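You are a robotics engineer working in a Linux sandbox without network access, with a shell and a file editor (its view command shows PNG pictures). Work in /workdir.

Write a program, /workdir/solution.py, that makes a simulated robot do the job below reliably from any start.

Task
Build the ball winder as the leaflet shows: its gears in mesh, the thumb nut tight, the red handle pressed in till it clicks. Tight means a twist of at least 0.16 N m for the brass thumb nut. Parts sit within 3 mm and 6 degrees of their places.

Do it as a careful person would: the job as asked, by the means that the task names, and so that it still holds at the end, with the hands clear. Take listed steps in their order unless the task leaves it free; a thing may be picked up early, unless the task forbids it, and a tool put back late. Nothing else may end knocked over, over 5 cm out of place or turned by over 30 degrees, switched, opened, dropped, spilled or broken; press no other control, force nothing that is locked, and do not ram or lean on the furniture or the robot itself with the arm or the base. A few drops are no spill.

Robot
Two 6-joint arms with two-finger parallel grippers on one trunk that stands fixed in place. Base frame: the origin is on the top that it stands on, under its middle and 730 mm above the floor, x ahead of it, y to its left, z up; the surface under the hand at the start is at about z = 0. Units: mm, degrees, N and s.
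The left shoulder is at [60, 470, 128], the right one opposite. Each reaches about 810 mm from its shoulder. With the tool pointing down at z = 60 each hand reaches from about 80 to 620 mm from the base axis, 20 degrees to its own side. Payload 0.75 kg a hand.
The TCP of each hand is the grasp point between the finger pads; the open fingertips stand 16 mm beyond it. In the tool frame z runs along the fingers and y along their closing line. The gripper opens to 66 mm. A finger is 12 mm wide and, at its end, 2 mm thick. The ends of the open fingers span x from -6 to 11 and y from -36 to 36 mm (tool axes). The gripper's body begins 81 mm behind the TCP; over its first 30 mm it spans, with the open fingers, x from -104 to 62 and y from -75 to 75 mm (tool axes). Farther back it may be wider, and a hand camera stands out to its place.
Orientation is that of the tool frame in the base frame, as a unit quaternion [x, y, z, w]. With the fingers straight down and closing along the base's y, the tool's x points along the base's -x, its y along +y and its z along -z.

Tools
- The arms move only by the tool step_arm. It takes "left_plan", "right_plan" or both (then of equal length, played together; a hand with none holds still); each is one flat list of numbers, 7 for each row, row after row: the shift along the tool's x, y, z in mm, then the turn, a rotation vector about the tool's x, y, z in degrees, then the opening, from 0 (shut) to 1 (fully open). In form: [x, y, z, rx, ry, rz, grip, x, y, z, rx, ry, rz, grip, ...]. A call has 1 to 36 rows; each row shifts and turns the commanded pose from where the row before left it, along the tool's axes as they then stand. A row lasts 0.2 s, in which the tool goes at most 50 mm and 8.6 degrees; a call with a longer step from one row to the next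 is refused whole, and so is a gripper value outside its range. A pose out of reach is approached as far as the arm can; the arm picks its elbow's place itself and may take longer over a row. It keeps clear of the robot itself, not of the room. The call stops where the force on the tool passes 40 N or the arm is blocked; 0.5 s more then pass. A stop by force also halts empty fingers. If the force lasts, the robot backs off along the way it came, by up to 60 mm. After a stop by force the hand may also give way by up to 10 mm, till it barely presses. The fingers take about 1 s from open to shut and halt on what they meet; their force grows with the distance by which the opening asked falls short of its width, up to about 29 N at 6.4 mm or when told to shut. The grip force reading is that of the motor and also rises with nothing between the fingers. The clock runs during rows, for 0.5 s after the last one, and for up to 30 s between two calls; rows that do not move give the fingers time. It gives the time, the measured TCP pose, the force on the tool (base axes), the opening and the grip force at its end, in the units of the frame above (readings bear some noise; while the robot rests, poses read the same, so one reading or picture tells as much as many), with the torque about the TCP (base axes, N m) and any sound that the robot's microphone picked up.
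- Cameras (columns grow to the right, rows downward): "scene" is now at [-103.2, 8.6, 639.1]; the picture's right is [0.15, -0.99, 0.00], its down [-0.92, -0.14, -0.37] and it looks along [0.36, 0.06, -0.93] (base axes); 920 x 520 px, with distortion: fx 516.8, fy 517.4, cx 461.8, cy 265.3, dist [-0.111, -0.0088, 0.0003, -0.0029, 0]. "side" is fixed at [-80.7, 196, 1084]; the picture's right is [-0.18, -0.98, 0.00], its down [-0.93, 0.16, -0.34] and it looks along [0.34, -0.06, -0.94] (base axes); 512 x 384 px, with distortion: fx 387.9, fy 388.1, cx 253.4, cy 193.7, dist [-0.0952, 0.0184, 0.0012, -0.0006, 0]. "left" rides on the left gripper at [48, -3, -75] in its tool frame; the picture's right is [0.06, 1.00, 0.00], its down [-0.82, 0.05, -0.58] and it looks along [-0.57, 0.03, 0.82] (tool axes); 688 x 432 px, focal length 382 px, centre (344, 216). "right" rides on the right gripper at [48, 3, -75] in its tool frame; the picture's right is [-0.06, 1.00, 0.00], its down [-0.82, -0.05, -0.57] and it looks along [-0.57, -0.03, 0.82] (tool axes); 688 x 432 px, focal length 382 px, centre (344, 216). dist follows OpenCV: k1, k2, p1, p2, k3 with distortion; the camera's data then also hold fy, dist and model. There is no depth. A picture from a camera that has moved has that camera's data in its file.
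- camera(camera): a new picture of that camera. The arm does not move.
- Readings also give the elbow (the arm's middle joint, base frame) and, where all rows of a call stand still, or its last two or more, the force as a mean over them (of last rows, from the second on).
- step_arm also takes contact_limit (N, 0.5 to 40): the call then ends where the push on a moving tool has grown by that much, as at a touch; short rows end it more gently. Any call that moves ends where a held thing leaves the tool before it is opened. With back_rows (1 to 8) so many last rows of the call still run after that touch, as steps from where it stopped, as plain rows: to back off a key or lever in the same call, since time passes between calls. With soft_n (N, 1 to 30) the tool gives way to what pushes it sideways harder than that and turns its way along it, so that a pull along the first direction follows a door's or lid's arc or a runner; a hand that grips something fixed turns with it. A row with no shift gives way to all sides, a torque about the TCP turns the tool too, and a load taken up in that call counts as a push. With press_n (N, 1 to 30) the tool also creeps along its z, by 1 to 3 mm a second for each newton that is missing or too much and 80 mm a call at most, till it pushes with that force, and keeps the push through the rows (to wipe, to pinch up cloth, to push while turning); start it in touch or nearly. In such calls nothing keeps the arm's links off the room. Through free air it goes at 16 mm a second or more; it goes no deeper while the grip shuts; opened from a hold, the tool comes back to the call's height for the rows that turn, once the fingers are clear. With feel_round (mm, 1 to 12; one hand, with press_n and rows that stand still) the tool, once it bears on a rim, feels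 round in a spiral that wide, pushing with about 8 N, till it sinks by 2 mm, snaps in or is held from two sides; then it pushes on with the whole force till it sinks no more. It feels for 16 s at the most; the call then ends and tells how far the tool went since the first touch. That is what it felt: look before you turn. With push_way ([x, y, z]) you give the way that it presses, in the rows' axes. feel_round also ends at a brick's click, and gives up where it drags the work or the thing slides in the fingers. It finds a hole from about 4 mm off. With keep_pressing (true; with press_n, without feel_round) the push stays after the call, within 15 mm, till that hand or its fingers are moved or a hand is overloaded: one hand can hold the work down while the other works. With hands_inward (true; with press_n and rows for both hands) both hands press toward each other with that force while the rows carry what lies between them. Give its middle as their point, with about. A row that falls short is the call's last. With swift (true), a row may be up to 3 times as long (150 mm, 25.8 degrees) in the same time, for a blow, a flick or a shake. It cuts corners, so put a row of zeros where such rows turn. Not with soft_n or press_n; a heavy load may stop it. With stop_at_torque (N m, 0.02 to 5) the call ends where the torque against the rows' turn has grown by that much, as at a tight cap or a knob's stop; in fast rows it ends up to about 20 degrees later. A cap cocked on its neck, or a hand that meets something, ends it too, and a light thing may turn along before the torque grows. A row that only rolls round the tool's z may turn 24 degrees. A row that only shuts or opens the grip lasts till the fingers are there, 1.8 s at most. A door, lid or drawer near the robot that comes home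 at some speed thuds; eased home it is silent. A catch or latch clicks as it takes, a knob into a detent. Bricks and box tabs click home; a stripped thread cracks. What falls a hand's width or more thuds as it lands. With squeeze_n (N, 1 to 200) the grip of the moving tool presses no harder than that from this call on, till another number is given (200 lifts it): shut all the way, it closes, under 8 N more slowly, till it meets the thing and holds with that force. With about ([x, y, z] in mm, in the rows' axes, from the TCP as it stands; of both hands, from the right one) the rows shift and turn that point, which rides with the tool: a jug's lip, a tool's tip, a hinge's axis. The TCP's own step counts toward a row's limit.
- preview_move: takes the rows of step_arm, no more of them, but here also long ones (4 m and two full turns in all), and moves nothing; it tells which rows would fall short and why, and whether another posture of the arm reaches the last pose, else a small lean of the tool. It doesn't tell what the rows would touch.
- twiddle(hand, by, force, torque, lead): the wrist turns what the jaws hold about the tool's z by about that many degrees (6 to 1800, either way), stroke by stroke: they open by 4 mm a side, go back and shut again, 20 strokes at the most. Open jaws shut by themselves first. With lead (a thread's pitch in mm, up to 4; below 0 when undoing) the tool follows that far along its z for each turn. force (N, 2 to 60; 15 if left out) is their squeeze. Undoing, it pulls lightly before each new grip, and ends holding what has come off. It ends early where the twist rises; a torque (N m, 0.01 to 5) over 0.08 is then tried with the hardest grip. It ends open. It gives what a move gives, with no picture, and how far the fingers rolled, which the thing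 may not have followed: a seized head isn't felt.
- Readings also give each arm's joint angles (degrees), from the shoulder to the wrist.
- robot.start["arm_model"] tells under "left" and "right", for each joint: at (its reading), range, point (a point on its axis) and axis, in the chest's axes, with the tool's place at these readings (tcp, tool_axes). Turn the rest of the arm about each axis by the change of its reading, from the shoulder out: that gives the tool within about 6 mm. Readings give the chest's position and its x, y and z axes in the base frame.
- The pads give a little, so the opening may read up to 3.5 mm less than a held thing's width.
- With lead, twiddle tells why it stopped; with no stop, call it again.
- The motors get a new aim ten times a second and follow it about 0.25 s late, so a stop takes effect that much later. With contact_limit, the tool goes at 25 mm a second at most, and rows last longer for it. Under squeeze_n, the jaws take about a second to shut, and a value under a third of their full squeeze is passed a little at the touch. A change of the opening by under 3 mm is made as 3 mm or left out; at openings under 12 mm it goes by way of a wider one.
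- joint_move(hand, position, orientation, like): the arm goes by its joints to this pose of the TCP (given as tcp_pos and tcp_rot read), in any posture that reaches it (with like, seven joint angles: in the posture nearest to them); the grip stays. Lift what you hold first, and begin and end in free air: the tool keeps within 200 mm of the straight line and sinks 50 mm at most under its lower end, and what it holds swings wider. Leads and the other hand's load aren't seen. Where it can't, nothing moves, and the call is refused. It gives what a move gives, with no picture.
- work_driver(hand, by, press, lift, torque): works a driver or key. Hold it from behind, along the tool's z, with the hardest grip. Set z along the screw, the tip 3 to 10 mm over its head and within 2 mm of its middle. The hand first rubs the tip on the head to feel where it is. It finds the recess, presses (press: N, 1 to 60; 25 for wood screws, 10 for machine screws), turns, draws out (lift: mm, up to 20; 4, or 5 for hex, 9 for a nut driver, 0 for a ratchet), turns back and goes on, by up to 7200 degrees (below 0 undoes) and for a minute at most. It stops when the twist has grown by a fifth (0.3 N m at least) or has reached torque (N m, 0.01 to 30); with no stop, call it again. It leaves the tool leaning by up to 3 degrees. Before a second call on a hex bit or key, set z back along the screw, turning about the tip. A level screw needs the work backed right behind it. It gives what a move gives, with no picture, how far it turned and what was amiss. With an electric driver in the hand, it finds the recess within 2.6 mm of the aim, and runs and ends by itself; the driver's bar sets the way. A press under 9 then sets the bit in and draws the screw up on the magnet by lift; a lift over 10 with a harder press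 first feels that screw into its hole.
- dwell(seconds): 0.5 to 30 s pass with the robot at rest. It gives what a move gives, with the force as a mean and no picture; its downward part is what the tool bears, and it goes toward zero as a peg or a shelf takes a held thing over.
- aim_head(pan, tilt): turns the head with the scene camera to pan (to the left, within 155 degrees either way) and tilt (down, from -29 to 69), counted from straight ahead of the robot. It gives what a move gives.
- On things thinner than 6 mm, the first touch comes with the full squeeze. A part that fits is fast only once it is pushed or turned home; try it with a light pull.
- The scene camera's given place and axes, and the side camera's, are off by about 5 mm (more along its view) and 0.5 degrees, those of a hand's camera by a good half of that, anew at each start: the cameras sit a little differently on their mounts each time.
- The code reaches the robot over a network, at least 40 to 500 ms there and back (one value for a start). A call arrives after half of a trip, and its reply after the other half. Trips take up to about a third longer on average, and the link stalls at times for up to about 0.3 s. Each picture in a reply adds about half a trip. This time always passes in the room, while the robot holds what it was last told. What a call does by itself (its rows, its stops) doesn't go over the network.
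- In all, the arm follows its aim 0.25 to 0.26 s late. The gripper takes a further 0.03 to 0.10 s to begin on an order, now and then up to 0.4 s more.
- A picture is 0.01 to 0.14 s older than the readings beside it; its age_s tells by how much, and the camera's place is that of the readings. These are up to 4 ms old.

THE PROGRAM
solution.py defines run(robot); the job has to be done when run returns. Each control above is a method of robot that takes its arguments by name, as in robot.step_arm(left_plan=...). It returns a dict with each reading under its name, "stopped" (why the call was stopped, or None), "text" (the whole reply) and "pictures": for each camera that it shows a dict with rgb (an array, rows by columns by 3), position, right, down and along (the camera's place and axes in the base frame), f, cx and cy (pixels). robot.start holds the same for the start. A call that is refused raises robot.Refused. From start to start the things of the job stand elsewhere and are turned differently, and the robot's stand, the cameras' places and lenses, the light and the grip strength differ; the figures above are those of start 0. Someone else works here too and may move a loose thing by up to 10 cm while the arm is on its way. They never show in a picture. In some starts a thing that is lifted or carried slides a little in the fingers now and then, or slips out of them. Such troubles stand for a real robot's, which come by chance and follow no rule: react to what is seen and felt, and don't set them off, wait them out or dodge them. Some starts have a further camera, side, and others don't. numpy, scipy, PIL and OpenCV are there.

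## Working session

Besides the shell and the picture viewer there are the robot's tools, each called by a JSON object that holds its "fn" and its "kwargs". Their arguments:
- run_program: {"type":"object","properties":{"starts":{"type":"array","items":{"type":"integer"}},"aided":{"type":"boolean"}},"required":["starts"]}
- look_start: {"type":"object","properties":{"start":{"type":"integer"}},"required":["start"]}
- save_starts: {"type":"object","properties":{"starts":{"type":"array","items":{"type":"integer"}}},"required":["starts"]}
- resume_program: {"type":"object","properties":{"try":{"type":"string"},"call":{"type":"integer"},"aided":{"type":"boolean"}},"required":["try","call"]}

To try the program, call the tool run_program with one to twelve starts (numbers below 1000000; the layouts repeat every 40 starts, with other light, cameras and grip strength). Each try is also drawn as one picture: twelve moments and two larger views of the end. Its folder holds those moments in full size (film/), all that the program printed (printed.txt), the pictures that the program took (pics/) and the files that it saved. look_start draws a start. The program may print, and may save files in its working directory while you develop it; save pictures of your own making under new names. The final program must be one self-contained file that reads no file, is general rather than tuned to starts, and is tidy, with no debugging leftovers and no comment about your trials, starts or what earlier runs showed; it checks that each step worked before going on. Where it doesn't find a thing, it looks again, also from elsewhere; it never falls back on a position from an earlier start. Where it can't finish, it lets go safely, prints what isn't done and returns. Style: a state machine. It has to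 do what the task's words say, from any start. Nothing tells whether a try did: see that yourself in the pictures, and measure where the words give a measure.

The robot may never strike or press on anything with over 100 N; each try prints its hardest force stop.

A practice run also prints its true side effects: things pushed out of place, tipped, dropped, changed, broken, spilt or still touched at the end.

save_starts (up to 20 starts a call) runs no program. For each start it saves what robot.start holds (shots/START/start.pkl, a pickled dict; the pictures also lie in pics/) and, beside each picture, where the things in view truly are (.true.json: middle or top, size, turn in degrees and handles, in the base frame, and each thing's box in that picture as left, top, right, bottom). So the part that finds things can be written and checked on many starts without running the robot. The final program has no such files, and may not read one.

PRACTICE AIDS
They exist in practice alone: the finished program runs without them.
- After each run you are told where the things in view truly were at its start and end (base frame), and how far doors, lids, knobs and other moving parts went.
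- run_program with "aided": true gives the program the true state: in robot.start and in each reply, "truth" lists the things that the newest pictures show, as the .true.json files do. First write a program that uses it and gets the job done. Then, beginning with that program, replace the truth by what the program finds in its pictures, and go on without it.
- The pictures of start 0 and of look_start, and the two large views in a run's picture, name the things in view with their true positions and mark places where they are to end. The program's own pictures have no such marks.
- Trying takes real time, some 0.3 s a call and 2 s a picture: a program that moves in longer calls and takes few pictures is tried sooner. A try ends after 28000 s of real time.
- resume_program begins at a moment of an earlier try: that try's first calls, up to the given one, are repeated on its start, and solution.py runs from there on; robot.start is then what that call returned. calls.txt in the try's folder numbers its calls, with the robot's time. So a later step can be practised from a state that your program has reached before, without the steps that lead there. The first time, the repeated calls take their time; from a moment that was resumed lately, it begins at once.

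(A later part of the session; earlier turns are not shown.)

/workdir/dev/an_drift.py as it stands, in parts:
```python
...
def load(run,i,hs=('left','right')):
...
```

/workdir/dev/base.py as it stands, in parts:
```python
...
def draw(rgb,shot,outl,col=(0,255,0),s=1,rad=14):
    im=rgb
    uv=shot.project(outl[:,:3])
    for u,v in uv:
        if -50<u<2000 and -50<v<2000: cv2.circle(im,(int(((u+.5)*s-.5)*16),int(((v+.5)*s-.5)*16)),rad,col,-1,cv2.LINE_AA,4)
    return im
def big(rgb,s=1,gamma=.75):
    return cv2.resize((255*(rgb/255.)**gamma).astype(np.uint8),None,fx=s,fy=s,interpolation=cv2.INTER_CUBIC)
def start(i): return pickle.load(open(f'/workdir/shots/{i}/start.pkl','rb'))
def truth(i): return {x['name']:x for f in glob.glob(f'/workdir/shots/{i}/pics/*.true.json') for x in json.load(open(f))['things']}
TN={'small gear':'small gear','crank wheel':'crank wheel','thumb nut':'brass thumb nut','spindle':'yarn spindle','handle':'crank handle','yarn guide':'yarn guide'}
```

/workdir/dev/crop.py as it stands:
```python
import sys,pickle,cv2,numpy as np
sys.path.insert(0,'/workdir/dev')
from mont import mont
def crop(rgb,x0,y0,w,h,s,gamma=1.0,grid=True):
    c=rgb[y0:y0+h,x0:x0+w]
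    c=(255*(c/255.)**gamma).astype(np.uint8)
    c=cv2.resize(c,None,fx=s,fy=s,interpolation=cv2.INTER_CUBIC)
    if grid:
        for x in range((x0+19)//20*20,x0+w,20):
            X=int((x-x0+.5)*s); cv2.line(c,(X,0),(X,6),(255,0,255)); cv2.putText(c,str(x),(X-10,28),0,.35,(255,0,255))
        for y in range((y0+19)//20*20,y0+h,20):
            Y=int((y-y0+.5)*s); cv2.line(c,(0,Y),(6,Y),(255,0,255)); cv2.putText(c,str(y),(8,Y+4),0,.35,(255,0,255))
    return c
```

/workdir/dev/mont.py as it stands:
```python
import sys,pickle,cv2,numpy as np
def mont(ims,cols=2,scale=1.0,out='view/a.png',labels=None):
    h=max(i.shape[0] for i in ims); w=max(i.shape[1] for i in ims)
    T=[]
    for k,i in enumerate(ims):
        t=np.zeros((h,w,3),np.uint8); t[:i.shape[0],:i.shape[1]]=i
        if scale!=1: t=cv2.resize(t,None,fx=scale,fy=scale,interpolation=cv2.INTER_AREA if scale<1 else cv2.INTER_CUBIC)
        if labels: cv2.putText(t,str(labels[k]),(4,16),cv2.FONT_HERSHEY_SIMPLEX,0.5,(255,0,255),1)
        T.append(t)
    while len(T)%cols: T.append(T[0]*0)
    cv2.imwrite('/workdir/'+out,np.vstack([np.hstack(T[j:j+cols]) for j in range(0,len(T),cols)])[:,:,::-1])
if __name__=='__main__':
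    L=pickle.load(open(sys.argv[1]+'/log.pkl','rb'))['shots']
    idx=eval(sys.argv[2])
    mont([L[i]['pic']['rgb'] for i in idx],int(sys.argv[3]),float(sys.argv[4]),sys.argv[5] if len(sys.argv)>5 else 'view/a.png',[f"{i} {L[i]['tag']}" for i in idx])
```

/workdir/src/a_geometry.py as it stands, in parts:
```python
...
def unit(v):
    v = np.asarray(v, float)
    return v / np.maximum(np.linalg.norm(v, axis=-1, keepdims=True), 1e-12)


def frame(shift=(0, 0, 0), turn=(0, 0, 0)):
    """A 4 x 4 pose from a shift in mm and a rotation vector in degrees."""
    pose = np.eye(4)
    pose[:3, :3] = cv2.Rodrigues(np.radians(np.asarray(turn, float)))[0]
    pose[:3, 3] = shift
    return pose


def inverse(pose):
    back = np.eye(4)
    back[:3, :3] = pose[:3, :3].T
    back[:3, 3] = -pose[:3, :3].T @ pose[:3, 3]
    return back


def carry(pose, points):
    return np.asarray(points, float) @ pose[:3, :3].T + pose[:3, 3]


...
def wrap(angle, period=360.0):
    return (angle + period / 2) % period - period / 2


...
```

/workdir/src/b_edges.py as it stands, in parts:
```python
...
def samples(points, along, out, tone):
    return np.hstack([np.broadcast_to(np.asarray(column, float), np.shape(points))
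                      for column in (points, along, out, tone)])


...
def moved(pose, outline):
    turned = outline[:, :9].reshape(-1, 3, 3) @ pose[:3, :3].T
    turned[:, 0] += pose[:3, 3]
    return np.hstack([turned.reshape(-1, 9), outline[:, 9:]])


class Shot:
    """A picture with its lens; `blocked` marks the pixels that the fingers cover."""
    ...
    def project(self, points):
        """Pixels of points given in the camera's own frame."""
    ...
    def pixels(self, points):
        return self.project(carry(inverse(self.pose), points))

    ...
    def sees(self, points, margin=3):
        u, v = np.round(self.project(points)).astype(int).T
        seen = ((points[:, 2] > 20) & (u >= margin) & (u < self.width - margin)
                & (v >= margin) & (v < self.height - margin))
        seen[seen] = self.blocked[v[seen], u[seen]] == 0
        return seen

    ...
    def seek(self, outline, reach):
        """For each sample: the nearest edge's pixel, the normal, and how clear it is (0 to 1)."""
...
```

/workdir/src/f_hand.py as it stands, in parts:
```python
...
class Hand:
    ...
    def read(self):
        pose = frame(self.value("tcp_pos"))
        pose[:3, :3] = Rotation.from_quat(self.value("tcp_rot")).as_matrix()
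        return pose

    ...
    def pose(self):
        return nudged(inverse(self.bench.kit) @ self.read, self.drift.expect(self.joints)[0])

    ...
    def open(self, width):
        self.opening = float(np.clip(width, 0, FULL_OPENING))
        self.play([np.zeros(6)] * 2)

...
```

View /workdir/view/a.png

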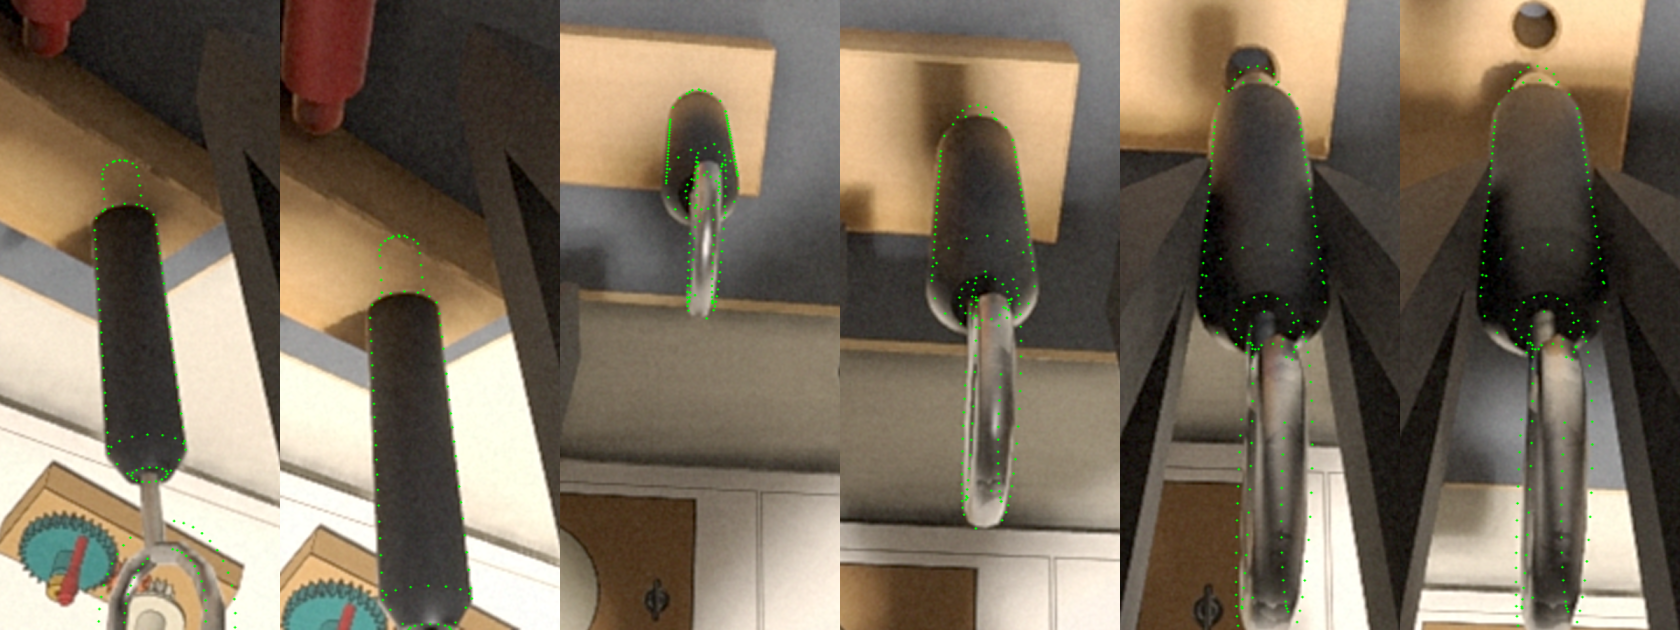

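```bash
cd /workdir && cat > dev/cal_ring.py <<'EOF'
exec(open('/workdir/dev/base.py').read())
P=pickle.load(open(glob.glob('/workdir/runs/014*')[0]+'/log.pkl','rb'))['pics']
ims=[]
def ringo(eye,zc,R,r):
    a=np.radians(np.arange(-70,251,8.)); out=np.c_[np.cos(a),0*a,np.sin(a)]; c=zc*UP+R*out; t=np.cross(out,(0,1,0))
    n=unit(np.cross(t,eye-c))
    return np.vstack([samples(c+s*r*n,t,s*n,ANY) for s in(1,-1)])
HELD=P[18]['held']
V=[]
for i in (2,16,17,18,19):
    v=P[i]; v['pic']['rgb']=cv2.imdecode(v['pic']['rgb'],1); S=Shot(v['pic']); S.pose=v['pose']
    V.append((v,S,frame((104.6,245,11)) if i<18 else v['tool']@HELD))
x=np.array([93,9.3,1.6,0.,0,0,0,0])
for reach in (6,4,3,2):
    tg=[]
    def model(x,k):
        v,S,T=V[k]; T=T@frame((0,x[3+k],0)); return moved(inverse(S.pose)@T,ringo(carry(inverse(T),S.pose[:3,3]),*x[:3]))
    for k,(v,S,T) in enumerate(V):
        e=model(x,k); t,n,c=S.seek(e,reach); tg.append((t,n,c*S.sees(e[:,:3])))
    r=least_squares(lambda x:np.concatenate([np.sum((S.project(model(x,k)[:,:3])-tg[k][0])*tg[k][1],1)*tg[k][2] for k,(v,S,T) in enumerate(V)]),x,loss='cauchy',f_scale=1); x=r.x; print(x)
for k,(v,S,T) in enumerate(V):
    im=big(v['pic']['rgb'],3); draw(im,S,model(x,k),s=3,rad=20)
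    u,w=S.pixels(carry(T,(0,0,90)))*3
    u=int(np.clip(u,200,im.shape[1]-200)); w=int(np.clip(w,350,im.shape[0]-350))
    ims.append(im[w-350:w+350,u-200:u+200])
mont(ims,6,0.6)
EOF
python dev/cal_ring.py; cp view/a.png view/b.png
cat > dev/lay.py <<'EOF'
exec(open('/workdir/dev/base.py').read())
ims=[];idx=eval(sys.argv[1])
for i in idx:
    s=start(i); S=Shot(s['pictures']['scene']); t=truth(i); 
    p=t[TN[sys.argv[2]]]; u,v=S.pixels(np.array(p['middle'] if 'middle' in p else p['top'],float)).astype(int)
    rgb=s['pictures']['scene']['rgb']; u=np.clip(u,70,850); v=np.clip(v,60,460)
    ims.append(cv2.resize(rgb[v-60:v+60,u-70:u+70],None,fx=2.8,fy=2.8,interpolation=cv2.INTER_CUBIC))
mont(ims,4,1.0,labels=[str(i) for i in idx])
EOF
python dev/lay.py "[6,32,10,17,18,7,15,22]" handle
```

```text
[93.01  9.38  1.66  0.3  -0.24 -0.13  0.02  0.06]
[92.94  9.52  1.63  0.23 -0.33 -0.23  0.01  0.04]
[92.87  9.53  1.64  0.24 -0.3  -0.3   0.01  0.04]
[92.86  9.54  1.65  0.32 -0.34 -0.35  0.    0.04]Traceback (most recent call last):
  File "/workdir/dev/lay.py", line 5, in <module>
    p=t[TN[sys.argv[2]]]; u,v=S.pixels(np.array(p['middle'] if 'middle' in p else p['top'],float)).astype(int)
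                                                                                  ~^^^^^^^
KeyError: 'top'
```

View /workdir/view/b.png

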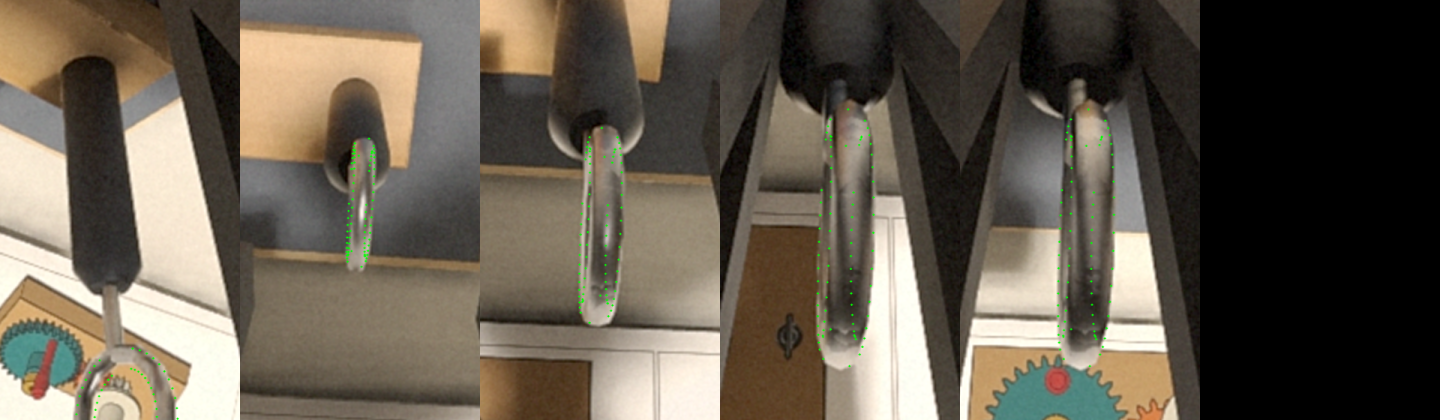

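View /workdir/view/a.png

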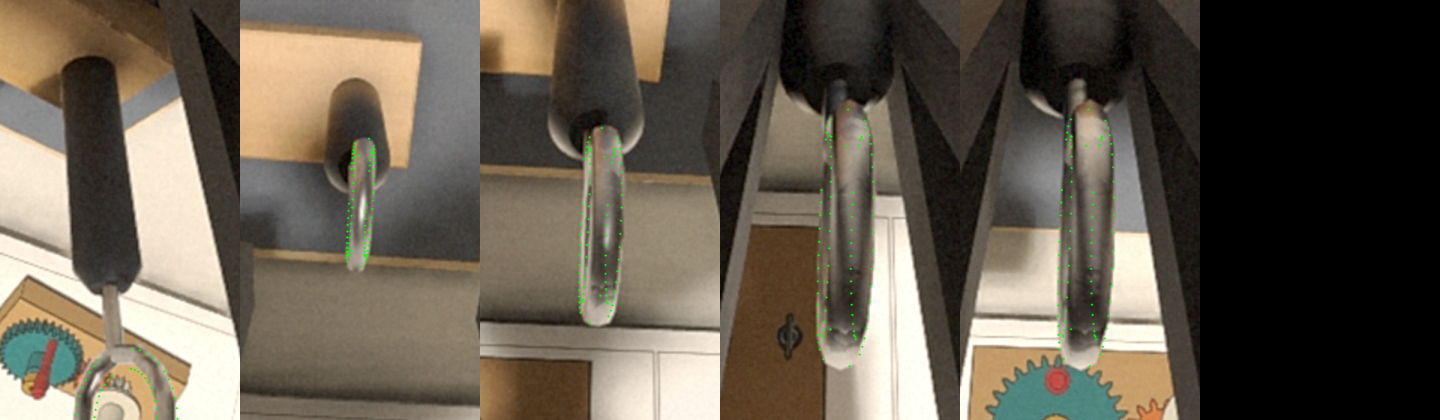

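```bash
cd /workdir && python - <<'EOF'
exec(open('/workdir/dev/base.py').read())
print(truth(6)['crank handle']); print(truth(6).keys())
EOF
cat dev/t_plan.py
```

```text
{'name': 'crank handle', 'centre': [222.0, 206.0, 17.0], 'size': [19.0, 19.0, 71.0], 'yaw': 90.0, 'tilt': 86, 'foot_top_z': [5.0, 29.0]}
dict_keys(['small gear', 'yarn spindle', 'crank wheel', 'yarn guide', 'brass thumb nut', 'crank handle', 'winder project board', 'ball winder base', 'red jumper', 'ball winder leaflet'])
exec(open('/workdir/dev/base.py').read())
class R:
    Refused=Exception
    def __init__(s,i): s.start=start(i)
    def camera(s,camera): return dict(pictures={camera:s.start['pictures'][camera]})
for i in eval(sys.argv[1]):
    b=Bench(R(i)); S=Shot(b.picture('scene')); b.kit=find_kit(S); S=b.overview(); grey=mat_grey(S,FIXTURES); b.poses[GUIDE]=GUIDE_STAND
    for p in PARTS[:-1]: b.poses[p]=find_part(p,S,grey,FIXTURES).pose
    h=find_crank_hole(b.poses[WHEEL],S,[]); b.poses[WHEEL]=h.pose
    row=f'{i:2d} hole q{h.quality:.2f}'; t=time.time()
    for p in PARTS:
        try: g=plan_grasp(b,p)
        except Setback as e: row+=f' | {e}'; continue
        held=inverse(g.pose)@b.poses[p]; c=crowding([g.pose],g.hold.width+CLEAR_OPENING,b.obstacles(but=p))[0]; del b.poses[p]
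        row+=f' |{g.hand.side[0]} t{tilt_of(g.pose):.0f} c{c:.0f}'
        g.hand.load,g.hand.held,hand=p,held,g.hand
        if g.hold is not TOP_HOLDS[p]:
            if seat_costs(b,p)[b.other(hand)]>=40: row+=' RELAY'; plan_rest(b,hand)
            tool,g2=plan_meeting(b,hand); row+=f' meet{tilt_of(tool):.0f}/{tilt_of(g2.pose):.0f}'; held=inverse(g2.pose)@tool@held; hand=g2.hand
        seat,cost=plan_seat(b,hand,p,held); row+=f' s{cost:.0f}'
        if cost>=40: row+=' RELAY'; plan_rest(b,g.hand); seat=frame(seat_of(b,p),(0,0,180))
        g.hand.load=None; b.poses[p]=seat
    print(row,f'{time.time()-t:.0f}s',flush=True)
```

```bash
cd /workdir && sed -i "s/p\['middle'\] if 'middle' in p else p\['top'\]/p['centre']/" dev/lay.py && python dev/lay.py "[6,32,10,17,18,7,15,22]" handle
```

```text
(no output)
```

View /workdir/view/a.png

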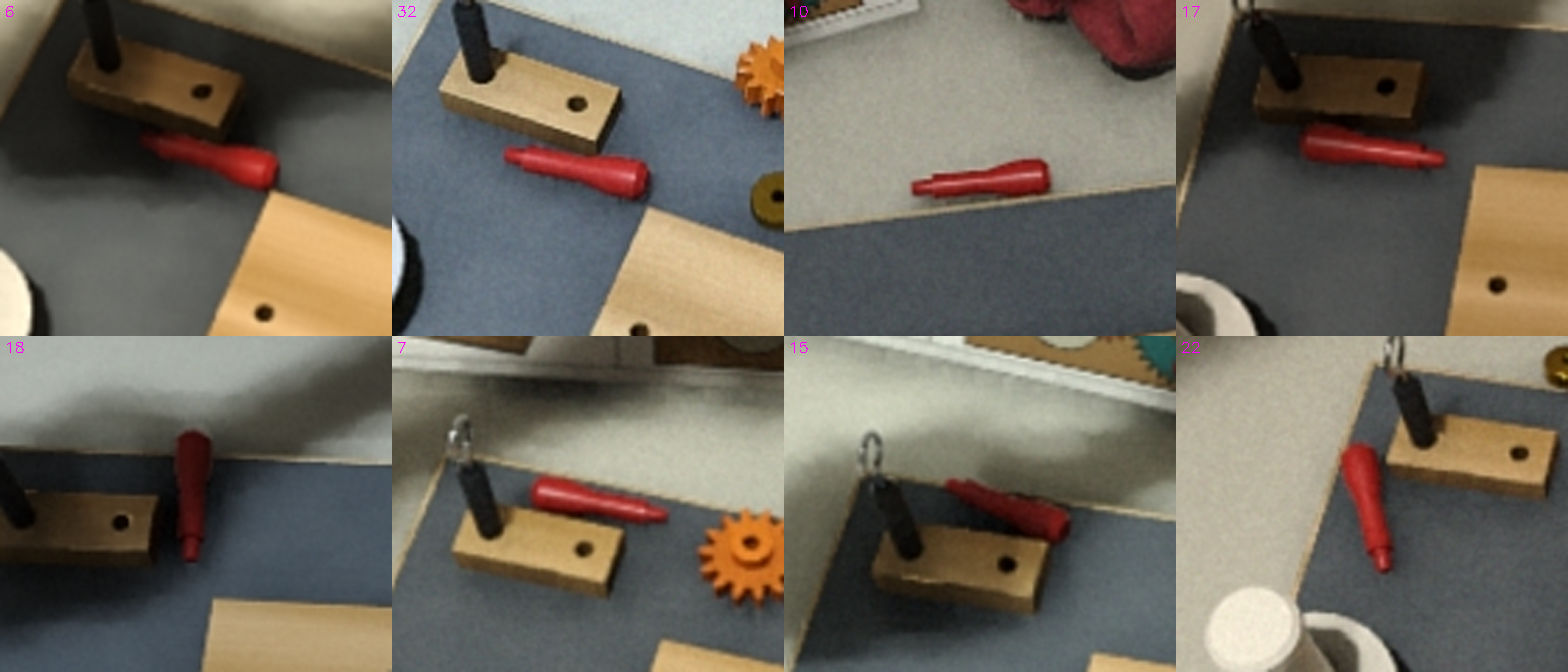

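```bash
cd /workdir && python - <<'EOF'
exec(open('/workdir/dev/base.py').read())
L=pickle.load(open(glob.glob('/workdir/runs/014*')[0]+'/log.pkl','rb'))['log']
for n,k,r,c in L:
    if c==243: print({a:b for a,b in r.items() if a!='text' and not a.startswith(('left','right'))})
print([(round(wrap(truth(i)['yarn guide']['yaw']-truth(i)['ball winder base']['yaw'],180)),truth(i)['yarn guide'].get('tilt')) for i in range(40) if 'yarn guide' in truth(i)])
print(start(0)['arm_model']['left']['range'])
print(sorted({n for i in range(40) for n in truth(i)}))
EOF
```

```text
{'stopped': None, 't': 420.3, 'chest position': [-0.1, -0.0, 128.0], 'chest axes': [[1.0, 0.0, 0.0001], [0.0, 1.0, 0.0], [-0.0001, 0.0, 1.0]], 'head pan, tilt': [0.1, 66.9], 'heard': 'snap'}Traceback (most recent call last):
  File "<stdin>", line 5, in <module>
KeyError: 'ball winder base'
```

```bash
cd /workdir && python - <<'EOF'
exec(open('/workdir/dev/base.py').read())
T=[truth(i) for i in range(40)]
print([(t['yarn guide']['yaw'],t.get('ball winder base',{}).get('yaw'),t['yarn guide'].get('tilt')) for t in T if 'yarn guide' in t][:14])
print(start(0)['arm_model']['left']['range'])
print(sorted({n for t in T for n in t}))
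EOF
```

```text
[(-90.0, None, 0), (-90.0, -90.0, 0), (-90.0, -90.0, 0), (-90.0, -90.0, 0), (-90.0, -90.0, 0), (-90.0, -90.0, 0), (-90.0, -90.0, 0), (-90.0, -90.0, 0), (-90.0, -90.0, 0), (-90.0, -90.0, 0), (-90.0, -90.0, 0), (-90.0, -90.0, 0), (-90.0, -90.0, 0), (-90.0, -90.0, 0)]
[[-175.0, 175.0], [-104.0, 70.0], [0.0, 0.0], [2.0, 178.0], [-175.0, 175.0], [-105.0, 126.0], [-175.0, 175.0]]
['ball winder base', 'ball winder leaflet', 'brass thumb nut', 'crank handle', 'crank wheel', 'folded teal jumper', 'red jumper', 'small gear', 'winder project board', 'yarn guide', 'yarn spindle']
```

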